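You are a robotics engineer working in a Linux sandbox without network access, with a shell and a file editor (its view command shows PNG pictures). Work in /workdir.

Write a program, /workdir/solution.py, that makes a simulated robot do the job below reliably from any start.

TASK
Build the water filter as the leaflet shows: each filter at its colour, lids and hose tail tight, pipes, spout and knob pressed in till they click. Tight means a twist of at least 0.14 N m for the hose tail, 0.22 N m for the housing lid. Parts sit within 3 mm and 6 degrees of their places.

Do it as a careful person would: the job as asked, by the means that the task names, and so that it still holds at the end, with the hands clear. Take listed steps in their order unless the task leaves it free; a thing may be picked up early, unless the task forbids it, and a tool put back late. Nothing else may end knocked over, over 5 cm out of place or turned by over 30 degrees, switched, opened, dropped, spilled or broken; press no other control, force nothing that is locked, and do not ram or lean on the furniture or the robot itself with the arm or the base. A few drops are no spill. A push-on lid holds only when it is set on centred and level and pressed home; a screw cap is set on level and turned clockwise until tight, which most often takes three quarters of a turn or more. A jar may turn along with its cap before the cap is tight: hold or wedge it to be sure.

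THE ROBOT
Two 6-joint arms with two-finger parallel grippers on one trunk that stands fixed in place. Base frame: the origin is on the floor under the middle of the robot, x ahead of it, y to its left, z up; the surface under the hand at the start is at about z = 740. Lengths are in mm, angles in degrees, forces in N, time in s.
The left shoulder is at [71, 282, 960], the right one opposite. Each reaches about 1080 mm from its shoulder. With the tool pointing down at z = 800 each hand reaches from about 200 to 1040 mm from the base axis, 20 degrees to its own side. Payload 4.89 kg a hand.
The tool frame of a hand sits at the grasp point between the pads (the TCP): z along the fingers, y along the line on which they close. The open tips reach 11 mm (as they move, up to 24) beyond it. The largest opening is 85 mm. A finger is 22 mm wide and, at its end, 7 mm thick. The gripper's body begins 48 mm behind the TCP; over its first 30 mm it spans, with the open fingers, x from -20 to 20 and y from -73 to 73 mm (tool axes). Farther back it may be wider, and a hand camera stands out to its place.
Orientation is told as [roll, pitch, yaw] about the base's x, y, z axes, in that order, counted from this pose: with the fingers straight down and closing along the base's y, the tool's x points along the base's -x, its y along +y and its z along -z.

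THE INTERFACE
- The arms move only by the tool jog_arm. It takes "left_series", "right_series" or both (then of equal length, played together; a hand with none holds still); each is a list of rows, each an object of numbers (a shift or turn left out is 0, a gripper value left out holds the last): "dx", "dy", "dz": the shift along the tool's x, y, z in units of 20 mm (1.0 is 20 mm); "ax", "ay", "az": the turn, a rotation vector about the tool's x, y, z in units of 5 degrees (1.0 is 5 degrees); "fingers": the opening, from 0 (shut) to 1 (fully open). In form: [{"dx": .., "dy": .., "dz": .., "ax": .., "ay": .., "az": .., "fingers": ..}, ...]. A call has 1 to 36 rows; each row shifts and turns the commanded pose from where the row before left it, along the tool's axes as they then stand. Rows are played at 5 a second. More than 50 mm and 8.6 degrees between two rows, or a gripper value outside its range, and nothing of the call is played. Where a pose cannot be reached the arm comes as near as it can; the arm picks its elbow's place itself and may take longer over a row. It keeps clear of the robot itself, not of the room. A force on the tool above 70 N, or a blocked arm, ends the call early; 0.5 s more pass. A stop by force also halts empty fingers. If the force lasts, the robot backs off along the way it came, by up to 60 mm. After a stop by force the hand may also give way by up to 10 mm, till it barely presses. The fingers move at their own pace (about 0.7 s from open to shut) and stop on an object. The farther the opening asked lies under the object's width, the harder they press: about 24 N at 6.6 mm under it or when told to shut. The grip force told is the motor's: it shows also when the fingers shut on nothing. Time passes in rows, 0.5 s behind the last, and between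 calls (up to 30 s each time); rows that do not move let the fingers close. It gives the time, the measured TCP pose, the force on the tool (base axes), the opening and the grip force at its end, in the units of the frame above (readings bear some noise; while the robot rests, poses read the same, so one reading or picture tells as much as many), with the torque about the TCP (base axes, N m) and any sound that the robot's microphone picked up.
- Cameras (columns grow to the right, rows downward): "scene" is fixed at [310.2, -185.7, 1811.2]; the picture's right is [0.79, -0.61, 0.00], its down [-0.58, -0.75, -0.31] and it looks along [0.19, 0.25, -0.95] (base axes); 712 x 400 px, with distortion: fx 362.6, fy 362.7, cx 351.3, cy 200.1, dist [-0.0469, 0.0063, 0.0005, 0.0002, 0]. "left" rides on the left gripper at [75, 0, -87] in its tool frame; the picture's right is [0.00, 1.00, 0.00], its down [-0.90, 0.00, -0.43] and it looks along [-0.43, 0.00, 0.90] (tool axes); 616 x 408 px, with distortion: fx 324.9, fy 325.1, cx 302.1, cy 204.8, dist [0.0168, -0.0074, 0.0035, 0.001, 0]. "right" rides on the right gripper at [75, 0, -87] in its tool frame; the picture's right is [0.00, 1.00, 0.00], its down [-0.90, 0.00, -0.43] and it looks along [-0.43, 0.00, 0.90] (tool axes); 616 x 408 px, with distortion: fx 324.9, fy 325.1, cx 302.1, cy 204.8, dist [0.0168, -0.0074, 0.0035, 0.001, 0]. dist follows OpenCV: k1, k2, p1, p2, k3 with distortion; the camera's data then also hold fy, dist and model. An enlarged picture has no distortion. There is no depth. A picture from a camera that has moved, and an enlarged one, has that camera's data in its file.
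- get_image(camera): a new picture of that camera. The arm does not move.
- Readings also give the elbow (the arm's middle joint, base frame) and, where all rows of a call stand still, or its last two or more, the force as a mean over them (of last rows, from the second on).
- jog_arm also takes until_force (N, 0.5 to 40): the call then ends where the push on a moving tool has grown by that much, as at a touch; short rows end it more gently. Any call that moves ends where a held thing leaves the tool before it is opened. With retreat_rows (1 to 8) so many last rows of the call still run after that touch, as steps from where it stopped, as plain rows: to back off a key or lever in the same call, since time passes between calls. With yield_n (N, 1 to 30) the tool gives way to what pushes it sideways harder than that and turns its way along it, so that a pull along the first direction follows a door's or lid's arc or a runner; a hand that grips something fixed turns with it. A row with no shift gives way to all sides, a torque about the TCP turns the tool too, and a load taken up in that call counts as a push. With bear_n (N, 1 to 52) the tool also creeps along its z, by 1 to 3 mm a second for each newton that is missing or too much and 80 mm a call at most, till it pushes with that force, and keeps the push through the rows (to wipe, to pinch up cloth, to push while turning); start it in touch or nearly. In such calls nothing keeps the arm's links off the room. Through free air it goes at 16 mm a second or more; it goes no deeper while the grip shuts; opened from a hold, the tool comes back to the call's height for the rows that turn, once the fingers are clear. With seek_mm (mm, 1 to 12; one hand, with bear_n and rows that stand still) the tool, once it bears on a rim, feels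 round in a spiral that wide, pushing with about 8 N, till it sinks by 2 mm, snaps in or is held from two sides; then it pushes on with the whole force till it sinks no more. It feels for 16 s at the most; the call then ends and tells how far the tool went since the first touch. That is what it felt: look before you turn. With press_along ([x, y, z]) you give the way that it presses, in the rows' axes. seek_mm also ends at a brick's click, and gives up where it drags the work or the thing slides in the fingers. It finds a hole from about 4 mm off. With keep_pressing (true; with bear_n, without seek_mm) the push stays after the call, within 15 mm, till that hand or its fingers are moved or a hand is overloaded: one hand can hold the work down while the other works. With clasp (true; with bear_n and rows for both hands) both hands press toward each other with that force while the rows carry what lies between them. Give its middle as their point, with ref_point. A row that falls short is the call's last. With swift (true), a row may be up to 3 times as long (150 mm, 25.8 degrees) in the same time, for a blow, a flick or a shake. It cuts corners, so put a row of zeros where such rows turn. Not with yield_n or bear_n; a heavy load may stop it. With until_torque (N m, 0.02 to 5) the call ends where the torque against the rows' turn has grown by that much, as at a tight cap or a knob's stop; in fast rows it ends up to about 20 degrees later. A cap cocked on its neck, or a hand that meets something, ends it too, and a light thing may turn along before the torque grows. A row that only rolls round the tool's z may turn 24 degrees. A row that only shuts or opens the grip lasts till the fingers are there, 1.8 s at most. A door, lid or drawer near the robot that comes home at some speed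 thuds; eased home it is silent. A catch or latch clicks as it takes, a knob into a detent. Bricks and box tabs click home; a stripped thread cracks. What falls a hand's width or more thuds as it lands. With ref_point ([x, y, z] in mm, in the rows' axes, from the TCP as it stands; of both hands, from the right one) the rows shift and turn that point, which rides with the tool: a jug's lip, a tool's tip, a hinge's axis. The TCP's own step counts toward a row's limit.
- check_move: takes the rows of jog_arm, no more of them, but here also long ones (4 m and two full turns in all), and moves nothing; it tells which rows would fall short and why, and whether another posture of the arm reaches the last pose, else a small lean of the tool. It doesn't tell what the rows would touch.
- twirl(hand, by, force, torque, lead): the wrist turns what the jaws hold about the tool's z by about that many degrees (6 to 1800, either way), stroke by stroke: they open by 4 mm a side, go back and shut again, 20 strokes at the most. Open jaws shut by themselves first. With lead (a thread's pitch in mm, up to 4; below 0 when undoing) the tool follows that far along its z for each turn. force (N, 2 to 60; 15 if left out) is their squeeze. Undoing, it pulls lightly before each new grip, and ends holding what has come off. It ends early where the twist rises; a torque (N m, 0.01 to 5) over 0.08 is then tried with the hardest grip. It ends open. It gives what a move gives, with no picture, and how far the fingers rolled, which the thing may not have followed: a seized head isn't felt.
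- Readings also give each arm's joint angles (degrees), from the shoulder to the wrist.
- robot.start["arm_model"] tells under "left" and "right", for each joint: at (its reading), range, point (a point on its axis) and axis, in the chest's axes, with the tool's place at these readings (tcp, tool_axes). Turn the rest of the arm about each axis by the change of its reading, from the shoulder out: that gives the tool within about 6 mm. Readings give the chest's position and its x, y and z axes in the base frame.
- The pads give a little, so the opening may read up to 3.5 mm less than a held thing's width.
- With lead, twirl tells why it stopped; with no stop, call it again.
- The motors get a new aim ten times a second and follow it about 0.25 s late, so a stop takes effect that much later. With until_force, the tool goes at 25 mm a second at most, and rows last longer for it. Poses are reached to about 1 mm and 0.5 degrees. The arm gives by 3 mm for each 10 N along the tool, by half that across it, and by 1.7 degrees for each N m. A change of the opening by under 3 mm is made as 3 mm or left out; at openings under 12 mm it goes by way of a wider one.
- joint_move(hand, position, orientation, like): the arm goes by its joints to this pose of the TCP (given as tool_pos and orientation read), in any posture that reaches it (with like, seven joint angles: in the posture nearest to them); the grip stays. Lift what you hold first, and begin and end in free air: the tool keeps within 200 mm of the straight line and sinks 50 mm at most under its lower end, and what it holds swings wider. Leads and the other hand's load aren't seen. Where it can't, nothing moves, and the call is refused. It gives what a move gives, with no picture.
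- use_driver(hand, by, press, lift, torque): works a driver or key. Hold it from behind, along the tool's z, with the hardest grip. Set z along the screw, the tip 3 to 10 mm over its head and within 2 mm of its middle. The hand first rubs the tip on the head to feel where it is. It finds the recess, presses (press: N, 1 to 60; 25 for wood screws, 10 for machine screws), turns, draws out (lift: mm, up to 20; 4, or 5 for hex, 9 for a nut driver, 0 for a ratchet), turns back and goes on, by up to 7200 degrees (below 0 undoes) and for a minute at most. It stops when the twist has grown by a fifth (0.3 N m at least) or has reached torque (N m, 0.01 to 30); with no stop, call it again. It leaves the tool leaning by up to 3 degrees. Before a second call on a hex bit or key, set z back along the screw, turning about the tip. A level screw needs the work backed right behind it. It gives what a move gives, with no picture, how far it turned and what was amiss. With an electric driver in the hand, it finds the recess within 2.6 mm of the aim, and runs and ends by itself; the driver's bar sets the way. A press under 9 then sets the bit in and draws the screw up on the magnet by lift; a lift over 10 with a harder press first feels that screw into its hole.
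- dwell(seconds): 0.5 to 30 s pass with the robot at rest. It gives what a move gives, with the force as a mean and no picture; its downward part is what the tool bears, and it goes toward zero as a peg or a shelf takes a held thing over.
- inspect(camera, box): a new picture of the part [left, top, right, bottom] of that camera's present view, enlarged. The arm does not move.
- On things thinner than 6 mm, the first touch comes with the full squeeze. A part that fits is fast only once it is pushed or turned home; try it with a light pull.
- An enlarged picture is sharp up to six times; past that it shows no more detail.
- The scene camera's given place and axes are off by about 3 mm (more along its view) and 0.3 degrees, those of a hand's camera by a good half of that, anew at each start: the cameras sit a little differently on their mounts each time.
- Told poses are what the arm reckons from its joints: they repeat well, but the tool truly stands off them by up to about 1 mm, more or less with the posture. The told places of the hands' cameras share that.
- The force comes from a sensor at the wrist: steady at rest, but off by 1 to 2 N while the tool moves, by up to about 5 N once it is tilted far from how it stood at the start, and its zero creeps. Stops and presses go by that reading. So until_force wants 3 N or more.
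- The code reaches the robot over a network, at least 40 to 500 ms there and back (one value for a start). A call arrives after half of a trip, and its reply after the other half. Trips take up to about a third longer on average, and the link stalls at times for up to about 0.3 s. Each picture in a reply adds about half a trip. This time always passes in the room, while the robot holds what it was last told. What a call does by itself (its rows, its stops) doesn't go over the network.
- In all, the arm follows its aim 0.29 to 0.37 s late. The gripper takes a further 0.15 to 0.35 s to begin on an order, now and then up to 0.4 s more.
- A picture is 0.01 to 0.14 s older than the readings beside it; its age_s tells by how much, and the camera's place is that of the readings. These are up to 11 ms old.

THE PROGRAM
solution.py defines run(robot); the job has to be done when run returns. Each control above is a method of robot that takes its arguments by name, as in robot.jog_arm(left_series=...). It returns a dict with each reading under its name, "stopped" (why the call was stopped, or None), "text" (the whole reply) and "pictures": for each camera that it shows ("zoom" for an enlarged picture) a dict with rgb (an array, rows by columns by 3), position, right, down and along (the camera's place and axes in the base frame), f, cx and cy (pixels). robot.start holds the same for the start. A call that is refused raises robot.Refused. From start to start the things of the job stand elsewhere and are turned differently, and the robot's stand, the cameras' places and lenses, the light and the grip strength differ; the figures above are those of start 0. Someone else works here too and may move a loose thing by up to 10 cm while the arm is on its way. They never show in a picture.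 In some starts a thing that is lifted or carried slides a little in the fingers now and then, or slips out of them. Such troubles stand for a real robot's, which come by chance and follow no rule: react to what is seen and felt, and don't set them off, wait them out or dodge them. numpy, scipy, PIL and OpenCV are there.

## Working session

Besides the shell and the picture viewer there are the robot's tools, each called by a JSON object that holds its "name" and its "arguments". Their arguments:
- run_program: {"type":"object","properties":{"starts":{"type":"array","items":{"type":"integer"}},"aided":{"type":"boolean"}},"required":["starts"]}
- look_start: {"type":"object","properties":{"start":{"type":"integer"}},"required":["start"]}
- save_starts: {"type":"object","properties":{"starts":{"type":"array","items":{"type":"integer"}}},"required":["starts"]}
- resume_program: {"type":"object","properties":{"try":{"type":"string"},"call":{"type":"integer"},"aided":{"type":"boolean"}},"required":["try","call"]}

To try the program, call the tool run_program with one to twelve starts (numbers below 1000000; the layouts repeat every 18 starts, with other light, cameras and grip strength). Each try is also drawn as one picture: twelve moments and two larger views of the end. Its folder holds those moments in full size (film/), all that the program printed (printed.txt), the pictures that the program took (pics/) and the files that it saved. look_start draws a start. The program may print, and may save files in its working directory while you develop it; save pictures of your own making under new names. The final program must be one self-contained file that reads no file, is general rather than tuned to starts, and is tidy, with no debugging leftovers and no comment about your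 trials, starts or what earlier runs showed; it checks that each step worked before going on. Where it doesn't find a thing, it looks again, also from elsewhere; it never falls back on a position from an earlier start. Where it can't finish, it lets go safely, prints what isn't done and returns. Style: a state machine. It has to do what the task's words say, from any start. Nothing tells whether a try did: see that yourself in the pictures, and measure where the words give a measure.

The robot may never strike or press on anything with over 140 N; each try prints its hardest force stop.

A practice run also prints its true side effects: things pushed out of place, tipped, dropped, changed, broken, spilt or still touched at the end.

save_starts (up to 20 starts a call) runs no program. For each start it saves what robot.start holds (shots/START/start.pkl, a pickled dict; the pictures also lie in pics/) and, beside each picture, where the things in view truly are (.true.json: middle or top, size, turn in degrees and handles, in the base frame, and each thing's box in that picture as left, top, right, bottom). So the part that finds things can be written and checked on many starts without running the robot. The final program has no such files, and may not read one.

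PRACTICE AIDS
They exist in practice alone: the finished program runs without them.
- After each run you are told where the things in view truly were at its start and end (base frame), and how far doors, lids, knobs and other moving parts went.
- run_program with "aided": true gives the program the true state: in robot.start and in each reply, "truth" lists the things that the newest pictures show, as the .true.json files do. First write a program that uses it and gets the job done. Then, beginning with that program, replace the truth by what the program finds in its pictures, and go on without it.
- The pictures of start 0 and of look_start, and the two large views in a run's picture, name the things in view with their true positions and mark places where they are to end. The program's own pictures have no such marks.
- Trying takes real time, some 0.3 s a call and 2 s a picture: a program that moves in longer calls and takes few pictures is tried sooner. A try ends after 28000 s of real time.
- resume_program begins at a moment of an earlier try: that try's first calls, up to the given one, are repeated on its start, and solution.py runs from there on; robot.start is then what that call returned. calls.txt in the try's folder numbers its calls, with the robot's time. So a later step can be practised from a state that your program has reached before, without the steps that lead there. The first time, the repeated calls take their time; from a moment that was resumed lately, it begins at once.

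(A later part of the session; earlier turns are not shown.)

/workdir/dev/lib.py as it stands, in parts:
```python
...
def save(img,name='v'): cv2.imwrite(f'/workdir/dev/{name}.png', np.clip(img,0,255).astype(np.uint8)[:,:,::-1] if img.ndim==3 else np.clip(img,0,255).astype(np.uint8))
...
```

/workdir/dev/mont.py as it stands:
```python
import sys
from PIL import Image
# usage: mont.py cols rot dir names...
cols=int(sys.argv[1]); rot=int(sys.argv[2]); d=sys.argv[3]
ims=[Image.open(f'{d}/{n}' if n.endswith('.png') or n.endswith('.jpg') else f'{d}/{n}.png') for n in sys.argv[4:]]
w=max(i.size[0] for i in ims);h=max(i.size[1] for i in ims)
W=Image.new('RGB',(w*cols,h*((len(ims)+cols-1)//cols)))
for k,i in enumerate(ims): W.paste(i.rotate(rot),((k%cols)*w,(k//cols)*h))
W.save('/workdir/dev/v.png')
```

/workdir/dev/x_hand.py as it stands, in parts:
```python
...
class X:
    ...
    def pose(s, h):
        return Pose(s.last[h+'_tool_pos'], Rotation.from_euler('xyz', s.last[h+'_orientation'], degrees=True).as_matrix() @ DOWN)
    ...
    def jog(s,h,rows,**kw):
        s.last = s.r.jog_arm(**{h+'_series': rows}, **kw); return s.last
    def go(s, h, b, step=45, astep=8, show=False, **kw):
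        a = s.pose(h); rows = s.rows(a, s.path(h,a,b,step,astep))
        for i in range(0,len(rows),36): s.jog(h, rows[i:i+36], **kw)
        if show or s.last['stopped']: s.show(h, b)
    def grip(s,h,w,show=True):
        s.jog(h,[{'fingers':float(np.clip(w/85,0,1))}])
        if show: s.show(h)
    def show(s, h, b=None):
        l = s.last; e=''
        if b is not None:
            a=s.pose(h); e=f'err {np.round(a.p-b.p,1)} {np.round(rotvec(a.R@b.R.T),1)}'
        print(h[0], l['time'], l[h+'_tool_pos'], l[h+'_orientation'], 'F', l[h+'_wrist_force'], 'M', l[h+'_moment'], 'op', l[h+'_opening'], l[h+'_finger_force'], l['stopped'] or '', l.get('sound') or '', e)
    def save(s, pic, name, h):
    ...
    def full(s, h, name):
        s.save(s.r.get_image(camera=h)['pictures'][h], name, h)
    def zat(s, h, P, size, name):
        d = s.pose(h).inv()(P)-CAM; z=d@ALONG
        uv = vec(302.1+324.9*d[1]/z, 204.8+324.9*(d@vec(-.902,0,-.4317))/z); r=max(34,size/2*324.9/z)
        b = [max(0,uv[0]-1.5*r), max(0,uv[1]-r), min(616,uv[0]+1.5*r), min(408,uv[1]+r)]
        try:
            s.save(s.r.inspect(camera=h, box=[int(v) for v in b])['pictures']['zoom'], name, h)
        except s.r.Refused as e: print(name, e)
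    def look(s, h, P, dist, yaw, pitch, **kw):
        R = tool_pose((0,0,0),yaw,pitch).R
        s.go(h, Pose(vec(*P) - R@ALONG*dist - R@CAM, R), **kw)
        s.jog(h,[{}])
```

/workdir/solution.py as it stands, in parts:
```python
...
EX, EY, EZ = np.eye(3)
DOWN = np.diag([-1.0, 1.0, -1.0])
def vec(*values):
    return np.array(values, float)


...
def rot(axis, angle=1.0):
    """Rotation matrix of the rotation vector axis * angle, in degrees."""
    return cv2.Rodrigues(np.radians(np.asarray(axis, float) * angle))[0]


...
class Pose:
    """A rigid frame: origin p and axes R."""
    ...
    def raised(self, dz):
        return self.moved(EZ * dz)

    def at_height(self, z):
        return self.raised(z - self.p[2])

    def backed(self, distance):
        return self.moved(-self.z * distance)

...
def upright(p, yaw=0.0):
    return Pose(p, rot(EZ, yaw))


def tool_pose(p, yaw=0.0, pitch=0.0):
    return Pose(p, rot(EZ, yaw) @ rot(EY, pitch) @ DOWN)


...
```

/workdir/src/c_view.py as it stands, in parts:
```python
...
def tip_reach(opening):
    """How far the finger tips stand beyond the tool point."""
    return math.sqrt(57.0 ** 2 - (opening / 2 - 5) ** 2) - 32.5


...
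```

View /workdir/dev/v.png

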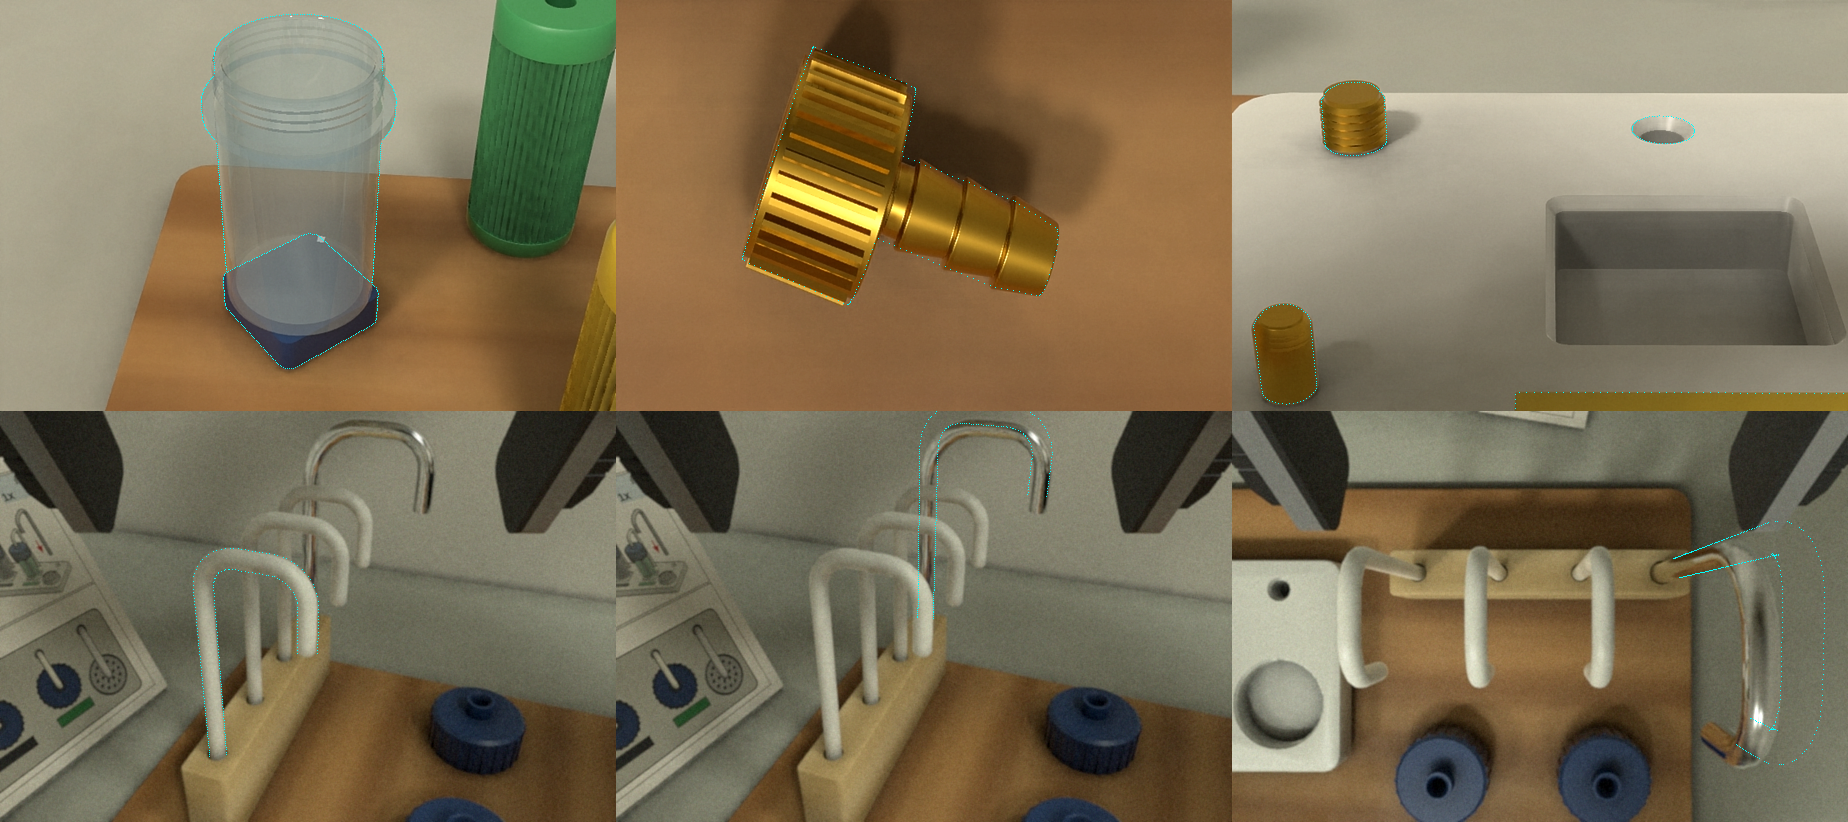

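```bash
cd /workdir; cat >> dev/x_hand.py <<'EOF'
def grasp(h,w,bite,spin=0,pitch=0):
    R=rot(EZ,spin)@rot(EY,pitch)@DOWN
    return Pose(vec(0,0,h)-R[:,2]*(tip_reach(w)-bite),R)
def pick(x,h,G,w,safe=960,open_by=16):
    x.go(h,x.pose(h).at_height(max(safe,x.pose(h).p[2])))
    x.go(h,G.backed(50).at_height(safe)); x.grip(h,w+open_by,False); x.go(h,G.backed(50)); x.go(h,G.backed(8)); x.go(h,G,step=5,until_force=8); x.grip(h,0)
    x.go(h,G.raised(30)); x.go(h,G.at_height(safe))
def lower(x,h,P,above=25,force=6,safe=960,beyond=5):
    x.go(h,P.at_height(safe)); x.go(h,P.raised(above)); x.go(h,P.raised(above)); x.go(h,P.raised(-beyond),step=2,until_force=force); x.show(h,P)
def leave(x,h,w,safe=960):
    x.grip(h,w,False); x.go(h,x.pose(h).backed(40)); x.go(h,x.pose(h).at_height(safe))
EOF
cat > dev/e1.py <<'EOF'
def run(robot):
    x = X(robot); h='left'
    B=Pose((630.5,19.9,774))
    print('knob'); g=grasp(3,30,0)
    pick(x,h,Pose((519,9,751))*g,30); x.full(h,'k0')
    P=B*Pose((-32,142,0))*g; lower(x,h,P)
    for f in (10,20,30): x.jog(h,[{}]*4,bear_n=f); x.show(h,P)
    print(x.last['text'][-300:])
    leave(x,h,46)
    print('tail'); g=grasp(10,26,2,0,-45)
    T=Pose((524,76.5,764),rot(EZ,-111)@rot(EY,90))*Pose((0,0,-17.5))
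    pick(x,h,T*g,26); x.full(h,'t0')
    P=B*Pose((5,142,0))*g; lower(x,h,P); leave(x,h,42)
    g=grasp(2,26,0); pick(x,h,B*Pose((5,142,0))*g,26); x.full(h,'t1')
    P=B*Pose((42,142,0))*g; lower(x,h,P)
    for i in range(3):
        x.last=robot.twirl(hand=h,by=360,force=15,torque=0.18,lead=1.5); x.show(h,P); print(x.last['text'].split('\n')[-3:], [k for k in x.last if k not in robot.start])
    leave(x,h,42)
    print('cup'); g=grasp(16,52,0)
    pick(x,h,Pose((464,-80,751))*g,52); x.full(h,'c0')
    P=B*Pose((-24,-150,-14))*g; lower(x,h,P,above=22); leave(x,h,66)
    print('housing'); g=grasp(70,56,0,0)
    pick(x,h,upright((661.7,352.1,751),-139+180)*g,56,safe=1000); x.full(h,'h0')
    P=B*Pose((0,85,-14))*g; lower(x,h,P,above=22,safe=1000); leave(x,h,70)
    print('filter'); g=grasp(84,41,0,0)
    pick(x,h,upright((597.5,255.4,751),60)*g,41,safe=1020); x.full(h,'f0')
    P=B*Pose((0,85,2))*g; lower(x,h,P,above=40,safe=1020); leave(x,h,55)
    x.look(h,[630,105,830],260,0,-25); x.zat(h,[630,115,820],140,'a0')
    print('seal'); g=grasp(-1,56,0,0)
    G=Pose((481,185,760))*g
    x.go(h,G.at_height(950)); x.grip(h,70); x.go(h,G.raised(20)); x.go(h,G)
    for w in (58,54,51): x.grip(h,w); x.zat(h,G.p-EZ*18,70,f's{w}')
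    x.go(h,G.raised(30),step=10); x.go(h,G.at_height(950)); x.zat(h,x.pose(h).p-EZ*18,70,'s1')
    P=B*Pose((0,85,77))*g; lower(x,h,P,above=22,force=4,safe=950,beyond=1); x.zat(h,x.pose(h).p-EZ*18,70,'s2');leave(x,h,66)
    x.look(h,[630,105,830],260,0,-25); x.zat(h,[630,105,855],60,'a1')
EOF
cat src/*.py dev/x_hand.py dev/e1.py > solution.py
```

```text
(no output)
```

{"name": "run_program", "arguments": {"starts": [0]}}

```text
start 0: the program ran to its end; ended at 258 s after 135 calls; force stops 0; side effects: none; picture: runs/008_start0/film.png
truly, at the start (base frame, mm): drip cup middle [464.0, -80.0, 763.0], turned 149.0 degrees; filter housing middle [662.0, 352.0, 802.0], turned -139.0 degrees; sediment filter middle [598.0, 255.0, 798.0], turned 144.0 degrees; housing seal middle [481.0, 185.0, 761.0], turned -90.0 degrees; filter housing middle [409.0, 281.0, 802.0], turned -50.0 degrees; carbon filter middle [528.0, 268.0, 798.0], turned -90.0 degrees; housing seal middle [466.0, -168.0, 761.0], turned -90.0 degrees; filter housing middle [451.0, 375.0, 802.0], turned -142.0 degrees; mineral filter middle [717.0, 272.0, 798.0], turned 130.0 degrees; housing seal middle [466.0, -252.0, 761.0], turned -90.0 degrees; hose tail middle [524.0, 77.0, 763.0], turned -111.0 degrees; flow knob middle [519.0, 9.0, 760.0], turned -19.0 degrees; housing lid middle [561.0, -230.0, 768.0], turned -90.0 degrees; link pipe middle [661.0, -221.0, 835.0], turned -90.0 degrees; housing lid middle [561.0, -330.0, 768.0], turned -90.0 degrees; link pipe middle [661.0, -267.0, 835.0], turned -90.0 degrees
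truly, at the end (base frame, mm): drip cup middle [607.0, -130.0, 773.0], turned 149.0 degrees; filter housing middle [627.0, 137.0, 806.0], turned 178.0 degrees; sediment filter middle [682.0, -31.0, 794.0], turned -71.0 degrees; housing seal middle [482.0, 186.0, 761.0], turned -90.0 degrees; filter housing middle [187.0, 55.0, 72.0], turned -159.0 degrees; carbon filter middle [528.0, 268.0, 798.0], turned -90.0 degrees; housing seal middle [466.0, -168.0, 761.0], turned -90.0 degrees; filter housing middle [451.0, 375.0, 802.0], turned -142.0 degrees; mineral filter middle [717.0, 272.0, 798.0], turned 130.0 degrees; housing seal middle [466.0, -252.0, 761.0], turned -90.0 degrees; hose tail middle [629.0, 268.0, 763.0], turned 105.0 degrees; flow knob middle [599.0, 162.0, 785.0], turned -15.0 degrees; housing lid middle [561.0, -230.0, 768.0], turned -90.0 degrees; link pipe middle [661.0, -221.0, 835.0], turned -90.0 degrees; housing lid middle [561.0, -330.0, 768.0], turned -90.0 degrees; link pipe middle [661.0, -267.0, 835.0], turned -90.0 degrees
8, 0.04] op 51.7 23.2 stopped in row 14 (left hand): the force on the tool changed by as much as was asked; the commanded pose now lies on the row's line, as far along as the tool got  err [ 0.4 -0.2  6.7] [ 0.1 -0.1 -0.4]
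l 154.7 [606.9, -130.3, 798.2] [0.1, -0.1, -0.4] F [0.1, -0.5, 1.3] M [0.08, -0.08, 0.04] op 51.7 23.2 stopped in row 14 (left hand): the force on the tool changed by as much as was asked; the commanded pose now lies on the row's line, as far along as the tool got  err [ 0.4 -0.2  1.7] [ 0.1 -0.1 -0.4]
housing
l 172.8 [661.7, 351.6, 840.5] [-0.2, -0.4, 40.9] F [-0.6, -0.1, 0.5] M [0.02, -0.09, 0.02] op 55.6 23.8   
l 183.9 [630.3, 104.3, 870.9] [0.1, 0.3, 0.1] F [0.2, -1.3, 0.6] M [0.04, 0.02, 0.03] op 55.6 23.6 stopped in row 4 (left hand): the force on the tool changed by as much as was asked; the commanded pose now lies on the row's line, as far along as the tool got  err [-0.2 -0.6 26.2] [0.1 0.3 0.1]
l 183.9 [630.3, 104.3, 870.9] [0.1, 0.3, 0.1] F [0.2, -1.3, 0.6] M [0.04, 0.02, 0.03] op 55.6 23.6 stopped in row 4 (left hand): the force on the tool changed by as much as was asked; the commanded pose now lies on the row's line, as far along as the tool got  err [-0.2 -0.6 21.2] [0.1 0.3 0.1]
filter
l 201.0 [597.8, 255.0, 857.4] [-0.1, 0.1, 60.1] F [-0.4, -0.1, 0.2] M [0.0, -0.04, 0.02] op 40.5 24.1   
l 212.4 [630.7, 104.3, 921.7] [0.1, 0.0, 0.1] F [-0.5, -0.9, 0.3] M [0.02, -0.09, 0.03] op 39.6 24.3 stopped in row 4 (left hand): the force on the tool changed by as much as was asked; the commanded pose now lies on the row's line, as far along as the tool got  err [ 0.2 -0.6 44.3] [0.1 0.  0.1]
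l 212.4 [630.7, 104.3, 921.7] [0.1, 0.0, 0.1] F [-0.5, -0.9, 0.3] M [0.02, -0.09, 0.03] op 39.6 24.3 stopped in row 4 (left hand): the force on the tool changed by as much as was asked; the commanded pose now lies on the row's line, as far along as the tool got  err [ 0.2 -0.6 39.3] [0.1 0.  0.1]
seal
l 224.6 [480.8, 184.8, 949.6] [0.0, -0.4, 0.0] F [0.1, -0.4, -0.1] M [0.06, 0.0, 0.0] op 70.8 0.0   
l 229.6 [480.8, 184.1, 778.6] [-0.2, 0.2, 0.0] F [-0.3, 0.1, 0.1] M [0.02, -0.05, 0.02] op 57.5 0.1   
l 232.4 [480.8, 184.2, 778.7] [-0.2, 0.2, 0.0] F [-0.2, -0.1, 0.3] M [0.04, -0.03, 0.02] op 54.5 1.5   
l 234.7 [480.7, 184.2, 778.8] [-0.2, 0.2, 0.0] F [-0.5, 0.2, 0.4] M [-0.01, -0.08, 0.03] op 50.4 1.9   
l 248.2 [631.1, 105.0, 869.1] [-0.3, 0.1, 0.0] F [-0.1, 0.0, 0.2] M [-0.01, -0.02, 0.03] op 50.0 0.1   err [ 0.6  0.1 -0.6] [-0.3  0.1  0. ]
```

```bash
cd /workdir; sed -e 's/the commanded pose now lies on the row.s line, as far along as the tool got//; s/the force on the tool changed by as much as was asked/TOUCH/' runs/008_start0/printed.txt | head -32 | cut -c1-420; python3 dev/mont.py 3 180 runs/008_start0 k0 t0 t1 h0 f0 a0 s54 s51 s1; python3 -c "
from PIL import Image
a=Image.open('/workdir/dev/v.png'); a.resize((a.size[0]*3//4,a.size[1]*3//4)).save('/workdir/dev/v.png')"
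```

```text
knob
l 13.2 [519.1, 9.0, 778.6] [-0.1, 0.0, 0.0] F [-0.2, 0.4, 0.5] M [-0.03, -0.02, 0.02] op 29.5 23.6   
l 26.4 [599.5, 161.5, 804.5] [0.0, 0.0, 0.0] F [-0.5, 0.2, 1.1] M [0.01, -0.02, 0.02] op 29.5 23.6 stopped in row 14 (left hand): TOUCH;   err [ 1.  -0.4  8.9] [0. 0. 0.]
l 26.4 [599.5, 161.5, 804.5] [0.0, 0.0, 0.0] F [-0.5, 0.2, 1.1] M [0.01, -0.02, 0.02] op 29.5 23.6 stopped in row 14 (left hand): TOUCH;   err [ 1.  -0.4  3.9] [0. 0. 0.]
l 28.3 [599.5, 161.5, 804.3] [0.0, -0.1, 0.0] F [-2.9, 1.2, 9.7] M [0.02, 0.01, 0.03] op 29.5 24.0   err [ 1.  -0.4  3.7] [ 0.  -0.1  0. ]
l 30.3 [599.7, 161.5, 802.6] [0.1, -0.3, 0.0] F [0.3, 2.9, 17.0] M [-0.06, 0.09, 0.0] op 29.5 24.0   err [ 1.2 -0.4  2. ] [ 0.1 -0.3  0. ]
l 32.2 [599.8, 161.8, 798.0] [0.2, -0.3, 0.0] F [-4.4, 5.2, 26.8] M [0.02, 0.15, -0.01] op 29.5 24.0   err [ 1.3 -0.1 -2.6] [ 0.2 -0.3  0. ]
: 85.3
right_finger_force: 0.1
right_joint angles: [-6.7, 14.9, 0.0, 88.2, 103.1, 90.2, -6.7]
right_elbow: [168.9, -426.0, 1370.8]
left joints allow a turn about the tool's z of: [180.0, -160.0]
chest position: [-0.5, 0.2, 960.0]
chest axes: [[1.0, 0.0, 0.0006], [0.0, 1.0, 0.0], [-0.0006, 0.0, 1.0]]
tail
l 52.5 [521.5, 68.2, 779.7] [0.1, 44.8, -111.1] F [1.1, 1.2, -1.0] M [-0.05, 0.05, 0.07] op 25.6 23.5   
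l 67.7 [622.3, 161.7, 829.2] [0.1, -45.3, 0.0] F [0.6, 0.9, -0.7] M [-0.09, 0.06, -0.08] op 25.6 24.1 stopped in row 9 (left hand): the arm was blocked (forearm on something outside); the commanded pose is now the measured one  err [ 2.3 -0.2 34.7] [ 0.1 -0.3  0.1]
l 67.7 [622.3, 161.7, 829.2] [0.1, -45.3, 0.0] F [0.6, 0.9, -0.7] M [-0.09, 0.06, -0.08] op 25.6 24.1 stopped in row 9 (left hand): the arm was blocked (forearm on something outside); the commanded pose is now the measured one  err [ 2.3 -0.2 29.7] [ 0.1 -0.3  0.1]
l 85.0 [635.7, 161.5, 799.8] [0.1, -0.1, 0.1] F [-0.1, 0.5, -0.1] M [-0.08, 0.02, 0.03] op 25.2 24.1   
l 96.8 [672.4, 162.3, 809.5] [0.0, 0.3, 0.2] F [-0.2, 0.3, 0.6] M [-0.05, -0.04, 0.03] op 25.2 23.6 stopped in row 11 (left hand): TOUCH;   err [-0.1  0.4 14.6] [-0.   0.3  0.2]
l 96.8 [672.4, 162.3, 809.5] [0.0, 0.3, 0.2] F [-0.2, 0.3, 0.6] M [-0.05, -0.04, 0.03] op 25.2 23.6 stopped in row 11 (left hand): TOUCH;   err [-0.1  0.4  9.6] [-0.   0.3  0.2]
l 118.2 [672.0, 161.9, 808.4] [-0.3, 0.1, 19.7] F [0.4, -0.2, 0.5] M [0.03, 0.04, 0.01] op 0.0 19.6 the grip shut on nothing  err [-0.5  0.   8.5] [-0.3  0.  19.7]
['fingers rolled: 160.0', 'strokes: 2', 'stopped: the grip shut on nothing'] ['left_mean force', 'right_mean force', 'hardest press of base, trunk or arm so far', 'stops so far', 'fingers rolled', 'strokes']
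l 120.9 [672.0, 161.9, 808.4] [-0.3, 0.1, 19.7] F [-0.1, 0.3, 0.2] M [-0.06, -0.01, 0.01] op 0.0 19.4 the jaws are shut, and hold nothing  err [-0.5  0.   8.5] [-0.3  0.  19.7]
['fingers rolled: 0.0', 'strokes: 0', 'stopped: the jaws are shut, and hold nothing'] ['left_mean force', 'right_mean force', 'hardest press of base, trunk or arm so far', 'stops so far', 'fingers rolled', 'strokes']
l 123.5 [672.0, 161.9, 808.4] [-0.3, 0.1, 19.7] F [-0.1, 0.0, 0.0] M [-0.01, -0.03, 0.01] op 0.0 19.1 the jaws are shut, and hold nothing  err [-0.5  0.   8.5] [-0.3  0.  19.7]
['fingers rolled: 0.0', 'strokes: 0', 'stopped: the jaws are shut, and hold nothing'] ['left_mean force', 'right_mean force', 'hardest press of base, trunk or arm so far', 'stops so far', 'fingers rolled', 'strokes']
cup
l 141.7 [463.7, -79.8, 788.0] [0.1, 0.1, -0.4] F [-0.8, -0.1, 2.7] M [0.05, -0.06, 0.04] op 51.7 23.5   
l 154.7 [606.9, -130.3, 798.2] [0.1, -0.1, -0.4] F [0.1, -0.5, 1.3] M [0.08, -0.08, 0.04] op 51.7 23.2 stopped in row 14 (left hand): TOUCH;   err [ 0.4 -0.2  6.7] [ 0.1 -0.1 -0.4]
l 154.7 [606.9, -130.3, 798.2] [0.1, -0.1, -0.4] F [0.1, -0.5, 1.3] M [0.08, -0.08, 0.04] op 51.7 23.2 stopped in row 14 (left hand): TOUCH;   err [ 0.4 -0.2  1.7] [ 0.1 -0.1 -0.4]
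housing
```

View /workdir/dev/v.png

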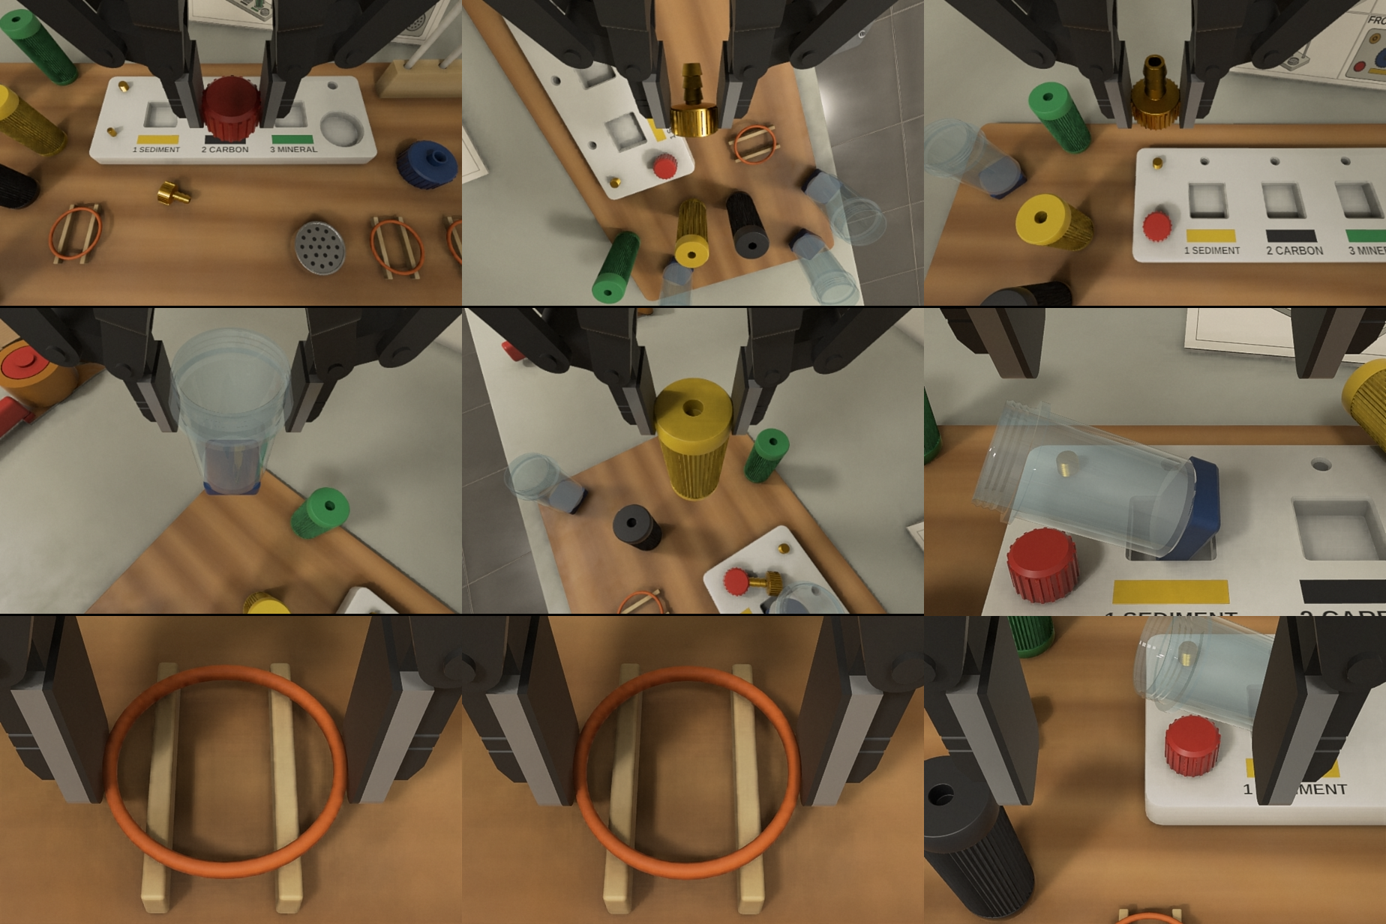

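```bash
cd /workdir; python3 - <<'EOF'
s=open('dev/x_hand.py').read()
s=s.replace("l['stopped'] or '', l.get('sound') or '', e)","(l['stopped'] or '').split(';')[0].replace('the force on the tool changed by as much as was asked','TOUCH'), {k:v for k,v in l.items() if k not in s.r.start and 'allow' not in k and 'mean' not in k and 'so far' not in k} or '', e)")
s=s.replace("x.go(h,P.raised(-beyond),step=2,until_force=force); x.show(h,P)","x.go(h,P.raised(-beyond),step=2,until_force=force)")
s=s.replace("if show or s.last['stopped']: s.show(h, b)","if show or s.last['stopped']: s.show(h)")
open('dev/x_hand.py','w').write(s)
EOF
cat > dev/e1.py <<'EOF'
def screw(x,h,G,w,force,torque,strokes=6,arc=120):
    for k in range(strokes):
        x.jog(h,[{'az':2.0}]*(arc//10),bear_n=force,until_torque=torque); x.show(h)
        if x.last['stopped']: break
        x.grip(h,w+8,False); p=x.pose(h); x.go(h,Pose(G.p,G.R).at_height(p.p[2]),astep=8); x.grip(h,0,False)
def run(robot):
    x = X(robot); h='left'
    B=Pose((630.5,19.9,774))
    print('knob'); g=grasp(3,30,0)
    pick(x,h,Pose((519,9,751))*g,30)
    P=B*Pose((-32,142,0))*g; lower(x,h,P,above=16)
    for f in (10,15,20,25): x.jog(h,[{}]*4,bear_n=f); x.show(h)
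    leave(x,h,46)
    print('tail'); g=grasp(10,26,2,0,-45)
    T=Pose((524,76.5,764),rot(EZ,-111)@rot(EY,90))*Pose((0,0,-17.5))
    pick(x,h,T*g,26)
    P=B*upright((5,142,0),90)*g; lower(x,h,P,above=8); leave(x,h,42)
    g=grasp(2,26,0,60); pick(x,h,B*Pose((5,142,0))*g,26,safe=860); x.zat(h,x.pose(h).p-EZ*15,50,'t1')
    P=B*Pose((42,142,0))*g; lower(x,h,P,above=15,safe=860)
    x.jog(h,[{}]*4,bear_n=10,seek_mm=3); x.show(h)
    screw(x,h,P,26,8,0.18)
    x.jog(h,[{}]*3); x.show(h)
    leave(x,h,42)
    print('housing'); g=grasp(70,56,0,0)
    pick(x,h,upright((661.7,352.1,751),-139+180)*g,56,safe=1000)
    P=B*Pose((0,85,-14))*g; lower(x,h,P,above=22,safe=1000); leave(x,h,70)
    print('filter'); g=grasp(84,41,0,0)
    pick(x,h,upright((597.5,255.4,751),60)*g,41,safe=1020)
    P=B*Pose((0,85,2))*g; lower(x,h,P,above=40,safe=1020); leave(x,h,55)
    x.look(h,[630,105,830],260,60,-25); x.zat(h,[630,115,820],140,'a0')
    print('seal'); g=grasp(-6,56,0,0)
    G=Pose((481,185,760))*g
    x.go(h,G.at_height(950)); x.grip(h,70); x.go(h,G.raised(20)); x.go(h,G)
    for w in (58,54): x.grip(h,w); x.zat(h,G.p-EZ*12,70,f's{w}')
    x.go(h,G.raised(30),step=10); x.go(h,G.at_height(950),show=True); x.zat(h,x.pose(h).p-EZ*12,70,'s1')
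    P=B*Pose((0,85,83))*g; lower(x,h,P,above=18,force=4,safe=950,beyond=1); x.zat(h,x.pose(h).p-EZ*12,70,'s2');leave(x,h,66)
    x.look(h,[630,105,830],260,60,-25); x.zat(h,[630,105,855],60,'a1')
    x.go(h,tool_pose([500,450,1080]))
    h='right'; B=Pose((630.5,19.5,772.7))
    print('lid'); g=grasp(6,58,0,60)
    pick(x,h,Pose((561,-230.5,749.5))*g,58,safe=980); x.zat(h,x.pose(h).p-EZ*10,70,'l1')
    P=B*Pose((0,85,77))*g; lower(x,h,P,above=20,safe=980)
    x.jog(h,[{}]*4,bear_n=10); x.show(h)
    screw(x,h,P,58,10,0.3)
    x.jog(h,[{}]*3); x.show(h)
    leave(x,h,72,safe=980)
    x.look(h,[630,105,830],300,30,-25); x.zat(h,[630,105,855],70,'a2')
    print('pipe'); g=Pose((-23.5,0,0))*grasp(159-12,8,0)
    pick(x,h,Pose((685.4,-220.5,753),rot(EY,-1))*g,8,safe=1100); x.full(h,'p0')
    P=B*Pose((47,85,-16))*g; lower(x,h,P,above=24,safe=1100); x.full(h,'p1')
    for f in (10,15,20,25,30): x.jog(h,[{}]*4,bear_n=f); x.show(h)
    leave(x,h,26,safe=1050)
    x.look(h,[630,105,850],330,60,-25); x.zat(h,[640,105,850],180,'a3')
EOF
cat src/*.py dev/x_hand.py dev/e1.py > solution.py
```

```text
(no output)
```

{"name": "run_program", "arguments": {"starts": [0]}}

```text
start 0: the program ran to its end; ended at 453 s after 209 calls; force stops 0; side effects: none; picture: runs/009_start0/film.png
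truly, at the start (base frame, mm): drip cup middle [464.0, -80.0, 763.0], turned 149.0 degrees; filter housing middle [662.0, 352.0, 802.0], turned -139.0 degrees; sediment filter middle [598.0, 255.0, 798.0], turned 144.0 degrees; housing seal middle [481.0, 185.0, 761.0], turned -90.0 degrees; filter housing middle [409.0, 281.0, 802.0], turned -50.0 degrees; carbon filter middle [528.0, 268.0, 798.0], turned -90.0 degrees; housing seal middle [466.0, -168.0, 761.0], turned -90.0 degrees; filter housing middle [451.0, 375.0, 802.0], turned -142.0 degrees; mineral filter middle [717.0, 272.0, 798.0], turned 130.0 degrees; housing seal middle [466.0, -252.0, 761.0], turned -90.0 degrees; hose tail middle [524.0, 77.0, 763.0], turned -111.0 degrees; flow knob middle [519.0, 9.0, 760.0], turned -19.0 degrees; housing lid middle [561.0, -230.0, 768.0], turned -90.0 degrees; link pipe middle [661.0, -221.0, 835.0], turned -90.0 degrees; housing lid middle [561.0, -330.0, 768.0], turned -90.0 degrees; link pipe middle [661.0, -267.0, 835.0], turned -90.0 degrees
truly, at the end (base frame, mm): filter housing middle [630.0, 108.0, 812.0], turned -179.0 degrees; sediment filter middle [630.0, 109.0, 826.0], turned 73.0 degrees; housing seal middle [486.0, 207.0, 760.0], turned -57.0 degrees; filter housing middle [409.0, 283.0, 802.0], turned -50.0 degrees; carbon filter middle [528.0, 270.0, 798.0], turned -90.0 degrees; filter housing middle [451.0, 377.0, 802.0], turned -142.0 degrees; mineral filter middle [717.0, 274.0, 798.0], turned 130.0 degrees; housing seal middle [467.0, -250.0, 761.0], turned -90.0 degrees; hose tail middle [671.0, 166.0, 793.0], turned -72.0 degrees; flow knob middle [597.0, 165.0, 785.0], turned -16.0 degrees; housing lid middle [630.0, 108.0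, 871.0], turned -92.0 degrees; link pipe middle [646.0, 108.0, 853.0], turned -88.0 degrees; link pipe middle [662.0, -265.0, 835.0], turned -90.0 degrees; link pipe middle [662.0, -311.0, 835.0], turned -90.0 degrees; swan spout middle [650.0, -357.0, 849.0], turned -90.0 degrees; filter base middle [631.0, 14.0, 768.0], turned -90.0 degrees
, 185.2, 773.8] [-0.1, 0.1, -0.1] F [-0.3, -0.4, -0.4] M [0.07, -0.05, 0.02] op 58.0 0.0   
l 259.2 [481.8, 185.2, 773.7] [-0.1, 0.1, -0.1] F [-0.2, -0.6, -0.1] M [0.1, -0.02, 0.03] op 54.5 0.8   
l 263.6 [481.1, 184.5, 950.2] [0.1, 0.0, -0.1] F [-0.1, -0.3, -0.8] M [0.03, -0.01, 0.01] op 54.0 0.0   
lid
r 299.8 [561.5, -229.9, 774.6] [-0.4, 0.1, 60.0] F [0.3, -0.1, 1.2] M [0.02, 0.05, -0.01] op 57.3 23.8   
r 312.9 [630.1, 104.7, 887.8] [0.1, -0.2, 60.0] F [0.0, -0.2, 1.8] M [-0.02, 0.02, 0.01] op 57.3 23.9 stopped in row 7 (right hand): TOUCH {'stopped in row 7 (right hand)': "the force on the tool changed by as much as was asked; the commanded pose now lies on the row's line, as far along as the tool got"} 
r 314.8 [629.6, 105.2, 884.0] [0.3, -0.2, 60.0] F [-2.9, 0.5, 9.0] M [0.13, 0.22, 0.0] op 57.3 23.8   
r 318.4 [629.6, 105.7, 883.3] [0.1, 0.3, -60.0] F [-1.7, 1.2, 8.5] M [0.07, 0.08, 0.02] op 57.3 23.5   
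r 331.1 [630.5, 103.5, 878.7] [-0.1, -0.2, -59.8] F [-3.1, 1.1, 9.3] M [-0.08, 0.18, 0.0] op 58.0 23.2   
r 344.8 [629.8, 104.5, 874.9] [0.1, 0.4, -59.9] F [-2.9, 1.5, 9.2] M [0.09, 0.09, 0.03] op 57.5 23.1   
r 357.3 [629.7, 105.1, 870.7] [0.3, -0.3, -59.8] F [-3.2, 0.7, 9.9] M [-0.02, 0.12, 0.03] op 57.5 23.3   
r 370.4 [631.1, 103.7, 866.6] [-0.4, 0.0, -59.6] F [-3.0, 0.8, 8.9] M [0.05, 0.14, 0.03] op 58.0 23.0   
r 384.5 [630.1, 104.8, 862.7] [0.0, 0.0, -60.2] F [-4.0, -0.3, 8.8] M [-0.02, 0.24, 0.1] op 56.8 21.8   
r 395.3 [630.9, 104.7, 859.1] [0.0, -0.2, 59.7] F [-1.9, 0.8, 3.4] M [0.13, 0.12, -0.02] op 57.5 24.0   
pipe
r 417.5 [658.9, -220.6, 924.2] [-0.1, -1.2, -0.1] F [0.1, -0.7, 1.0] M [0.08, -0.06, 0.01] op 8.0 23.5   
r 432.0 [653.9, 104.2, 944.3] [-0.2, -0.4, 0.3] F [0.0, -0.6, 0.7] M [0.09, -0.01, 0.01] op 7.6 24.0 stopped in row 8 (right hand): TOUCH {'stopped in row 8 (right hand)': "the force on the tool changed by as much as was asked; the commanded pose now lies on the row's line, as far along as the tool got"} 
r 434.7 [653.7, 104.6, 944.3] [-0.2, -0.4, 0.3] F [-2.0, -0.7, 10.3] M [0.02, -0.01, -0.01] op 7.6 23.7   
r 436.6 [653.6, 104.7, 944.2] [0.0, -0.5, 0.3] F [-2.1, -0.5, 14.2] M [0.13, 0.01, -0.01] op 7.6 23.9   
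r 438.6 [654.1, 105.0, 944.5] [0.0, -0.6, 0.3] F [-3.2, -0.6, 19.2] M [0.08, 0.04, -0.01] op 7.6 23.2   
r 440.5 [654.2, 104.8, 943.3] [0.1, -0.7, 0.3] F [-3.0, -0.5, 22.5] M [0.09, 0.05, 0.0] op 7.6 24.3   
r 442.5 [654.0, 105.0, 936.0] [0.1, -0.7, 0.3] F [-3.1, -0.6, 22.6] M [0.11, 0.04, 0.01] op 7.6 23.6
```

```bash
cd /workdir; cat runs/009_start0/printed.txt | cut -c1-330; python3 dev/mont.py 3 180 runs/009_start0 t1 a0 s1 s2 a1 a2 p0 p1 a3; python3 -c "
from PIL import Image
a=Image.open('/workdir/dev/v.png'); a.resize((a.size[0]*3//4,a.size[1]*3//4)).save('/workdir/dev/v.png')"
```

```text
knob
l 12.6 [519.0, 9.0, 777.5] [-0.1, 0.0, 0.0] F [-0.3, 0.1, 0.3] M [-0.01, -0.05, 0.02] op 29.5 23.6   
l 24.2 [598.6, 161.9, 803.3] [0.0, -0.1, 0.0] F [-0.2, -0.1, 1.7] M [-0.03, -0.02, 0.03] op 29.5 23.6 stopped in row 10 (left hand): TOUCH {'stopped in row 10 (left hand)': "the force on the tool changed by as much as was asked; the commanded pose now lies on the row's line, as far along as the tool got"} 
l 26.1 [598.9, 161.8, 803.2] [0.0, -0.2, 0.0] F [-1.8, 0.3, 9.7] M [0.04, 0.01, 0.02] op 29.5 24.0   
l 28.1 [599.2, 161.8, 802.8] [-0.1, -0.4, 0.0] F [-1.4, -0.5, 16.3] M [0.0, 0.04, 0.03] op 29.5 24.0   
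l 30.1 [599.1, 162.0, 801.6] [-0.2, 0.0, -0.1] F [-2.0, 1.6, 18.0] M [0.04, 0.02, 0.01] op 29.5 24.0  {'heard': 'snap'} 
l 32.0 [599.3, 161.7, 798.9] [-0.2, 0.0, -0.1] F [-1.8, 2.3, 23.9] M [0.04, 0.07, 0.01] op 29.5 23.7   
tail
l 51.1 [521.0, 68.9, 779.6] [-0.2, 44.7, -111.4] F [0.7, 1.7, -0.9] M [-0.11, 0.02, 0.01] op 25.6 24.1   
l 65.7 [636.5, 145.9, 807.4] [0.1, -45.2, 90.1] F [5.0, -0.7, -0.7] M [-0.1, -0.02, 0.04] op 25.6 23.9 stopped in row 3 (left hand): TOUCH {'stopped in row 3 (left hand)': "the force on the tool changed by as much as was asked; the commanded pose now lies on the row's line, as far along as the tool got"} 
l 81.2 [636.0, 161.7, 815.6] [0.5, 0.0, 59.9] F [0.3, -0.4, 0.5] M [0.04, 0.06, 0.01] op 52.8 0.4 stopped in row 3 (left hand): TOUCH {'stopped in row 3 (left hand)': "the force on the tool changed by as much as was asked; the commanded pose now lies on the row's line, as far along as the tool got"} 
l 83.0 [635.5, 161.9, 816.0] [-0.1, -0.3, 60.4] F [0.2, 0.0, -0.1] M [0.0, 0.02, 0.02] op 9.7 23.7   
l 92.1 [671.7, 162.2, 817.5] [0.0, -0.2, 60.3] F [-4.1, 2.3, 2.5] M [0.01, -0.01, 0.05] op 9.7 23.2 stopped in row 3 (left hand): TOUCH {'stopped in row 3 (left hand)': "the force on the tool changed by as much as was asked; the commanded pose now lies on the row's line, as far along as the tool got"} 
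l 99.3 [668.9, 162.7, 817.4] [-0.5, -0.5, 59.9] F [-1.1, 0.6, 2.0] M [0.02, 0.05, 0.02] op 9.7 24.6 stopped in row 4 (left hand): it sank and bears again, or is held from two sides {'the left tool went since the first touch': [-2.7, 0.5, -0.1], 'stopped in row 4 (left hand)': 'it sank and bears again, or is held from two sides; 
l 103.0 [669.0, 162.6, 816.9] [0.5, -0.3, -60.1] F [-4.3, 2.9, 7.3] M [-0.01, 0.17, 0.06] op 9.7 24.0   
l 115.3 [672.2, 161.1, 816.2] [0.1, 0.0, -59.7] F [-6.7, 0.7, 6.9] M [-0.02, 0.22, 0.04] op 9.9 23.8   
l 127.1 [672.9, 160.3, 812.0] [-0.2, -0.2, -60.0] F [-6.3, -3.5, 9.0] M [0.0, 0.07, 0.07] op 26.0 23.8   
l 138.7 [673.4, 159.0, 807.8] [-0.1, -0.4, -60.1] F [-2.1, -13.1, 8.1] M [-0.2, 0.06, 0.07] op 25.6 23.5   
l 152.7 [671.3, 162.0, 803.2] [0.1, -0.2, -60.1] F [-4.2, -14.5, 8.5] M [-0.21, 0.05, 0.09] op 25.6 24.0   
l 165.0 [672.7, 162.3, 799.0] [0.0, 0.1, -59.7] F [-5.8, -12.1, 6.7] M [-0.26, 0.03, 0.09] op 25.6 24.2   
l 175.9 [672.7, 168.8, 798.4] [0.1, -0.4, 60.4] F [-6.8, 2.3, 10.1] M [0.01, -0.02, 0.03] op 25.6 23.6   
housing
l 194.0 [661.2, 352.0, 840.9] [-0.1, 0.0, 41.0] F [-0.6, 0.5, 2.5] M [-0.04, -0.04, 0.03] op 55.6 23.7   
l 204.8 [630.5, 105.4, 866.0] [-0.3, 0.2, 0.1] F [-0.4, 0.0, 0.8] M [-0.04, -0.1, 0.03] op 55.6 23.5 stopped in row 6 (left hand): TOUCH {'stopped in row 6 (left hand)': "the force on the tool changed by as much as was asked; the commanded pose now lies on the row's line, as far along as the tool got"} 
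filter
l 222.8 [597.6, 255.8, 857.0] [0.1, -0.1, 59.6] F [-0.2, -0.5, -0.1] M [0.07, -0.05, 0.02] op 40.5 23.3   
l 236.7 [630.8, 105.3, 888.0] [0.5, 0.0, 0.0] F [-1.0, 3.1, 1.7] M [0.48, 0.01, 0.06] op 40.0 23.1 stopped in row 20 (left hand): TOUCH {'stopped in row 20 (left hand)': "the force on the tool changed by as much as was asked; the commanded pose now lies on the row's line, as far along as the tool got"} 
seal
l 251.4 [481.0, 184.9, 950.3] [0.3, -0.1, -0.2] F [0.4, -0.2, 0.3] M [0.04, 0.03, 0.02] op 70.0 0.1   
l 256.4 [481.8, 185.2, 773.8] [-0.1, 0.1, -0.1] F [-0.3, -0.4, -0.4] M [0.07, -0.05, 0.02] op 58.0 0.0   
l 259.2 [481.8, 185.2, 773.7] [-0.1, 0.1, -0.1] F [-0.2, -0.6, -0.1] M [0.1, -0.02, 0.03] op 54.5 0.8   
l 263.6 [481.1, 184.5, 950.2] [0.1, 0.0, -0.1] F [-0.1, -0.3, -0.8] M [0.03, -0.01, 0.01] op 54.0 0.0   
lid
r 299.8 [561.5, -229.9, 774.6] [-0.4, 0.1, 60.0] F [0.3, -0.1, 1.2] M [0.02, 0.05, -0.01] op 57.3 23.8   
r 312.9 [630.1, 104.7, 887.8] [0.1, -0.2, 60.0] F [0.0, -0.2, 1.8] M [-0.02, 0.02, 0.01] op 57.3 23.9 stopped in row 7 (right hand): TOUCH {'stopped in row 7 (right hand)': "the force on the tool changed by as much as was asked; the commanded pose now lies on the row's line, as far along as the tool got"} 
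r 314.8 [629.6, 105.2, 884.0] [0.3, -0.2, 60.0] F [-2.9, 0.5, 9.0] M [0.13, 0.22, 0.0] op 57.3 23.8   
r 318.4 [629.6, 105.7, 883.3] [0.1, 0.3, -60.0] F [-1.7, 1.2, 8.5] M [0.07, 0.08, 0.02] op 57.3 23.5   
r 331.1 [630.5, 103.5, 878.7] [-0.1, -0.2, -59.8] F [-3.1, 1.1, 9.3] M [-0.08, 0.18, 0.0] op 58.0 23.2   
r 344.8 [629.8, 104.5, 874.9] [0.1, 0.4, -59.9] F [-2.9, 1.5, 9.2] M [0.09, 0.09, 0.03] op 57.5 23.1   
r 357.3 [629.7, 105.1, 870.7] [0.3, -0.3, -59.8] F [-3.2, 0.7, 9.9] M [-0.02, 0.12, 0.03] op 57.5 23.3   
r 370.4 [631.1, 103.7, 866.6] [-0.4, 0.0, -59.6] F [-3.0, 0.8, 8.9] M [0.05, 0.14, 0.03] op 58.0 23.0   
r 384.5 [630.1, 104.8, 862.7] [0.0, 0.0, -60.2] F [-4.0, -0.3, 8.8] M [-0.02, 0.24, 0.1] op 56.8 21.8   
r 395.3 [630.9, 104.7, 859.1] [0.0, -0.2, 59.7] F [-1.9, 0.8, 3.4] M [0.13, 0.12, -0.02] op 57.5 24.0   
pipe
r 417.5 [658.9, -220.6, 924.2] [-0.1, -1.2, -0.1] F [0.1, -0.7, 1.0] M [0.08, -0.06, 0.01] op 8.0 23.5   
r 432.0 [653.9, 104.2, 944.3] [-0.2, -0.4, 0.3] F [0.0, -0.6, 0.7] M [0.09, -0.01, 0.01] op 7.6 24.0 stopped in row 8 (right hand): TOUCH {'stopped in row 8 (right hand)': "the force on the tool changed by as much as was asked; the commanded pose now lies on the row's line, as far along as the tool got"} 
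r 434.7 [653.7, 104.6, 944.3] [-0.2, -0.4, 0.3] F [-2.0, -0.7, 10.3] M [0.02, -0.01, -0.01] op 7.6 23.7   
r 436.6 [653.6, 104.7, 944.2] [0.0, -0.5, 0.3] F [-2.1, -0.5, 14.2] M [0.13, 0.01, -0.01] op 7.6 23.9   
r 438.6 [654.1, 105.0, 944.5] [0.0, -0.6, 0.3] F [-3.2, -0.6, 19.2] M [0.08, 0.04, -0.01] op 7.6 23.2   
r 440.5 [654.2, 104.8, 943.3] [0.1, -0.7, 0.3] F [-3.0, -0.5, 22.5] M [0.09, 0.05, 0.0] op 7.6 24.3   
r 442.5 [654.0, 105.0, 936.0] [0.1, -0.7, 0.3] F [-3.1, -0.6, 22.6] M [0.11, 0.04, 0.01] op 7.6 23.6   
```

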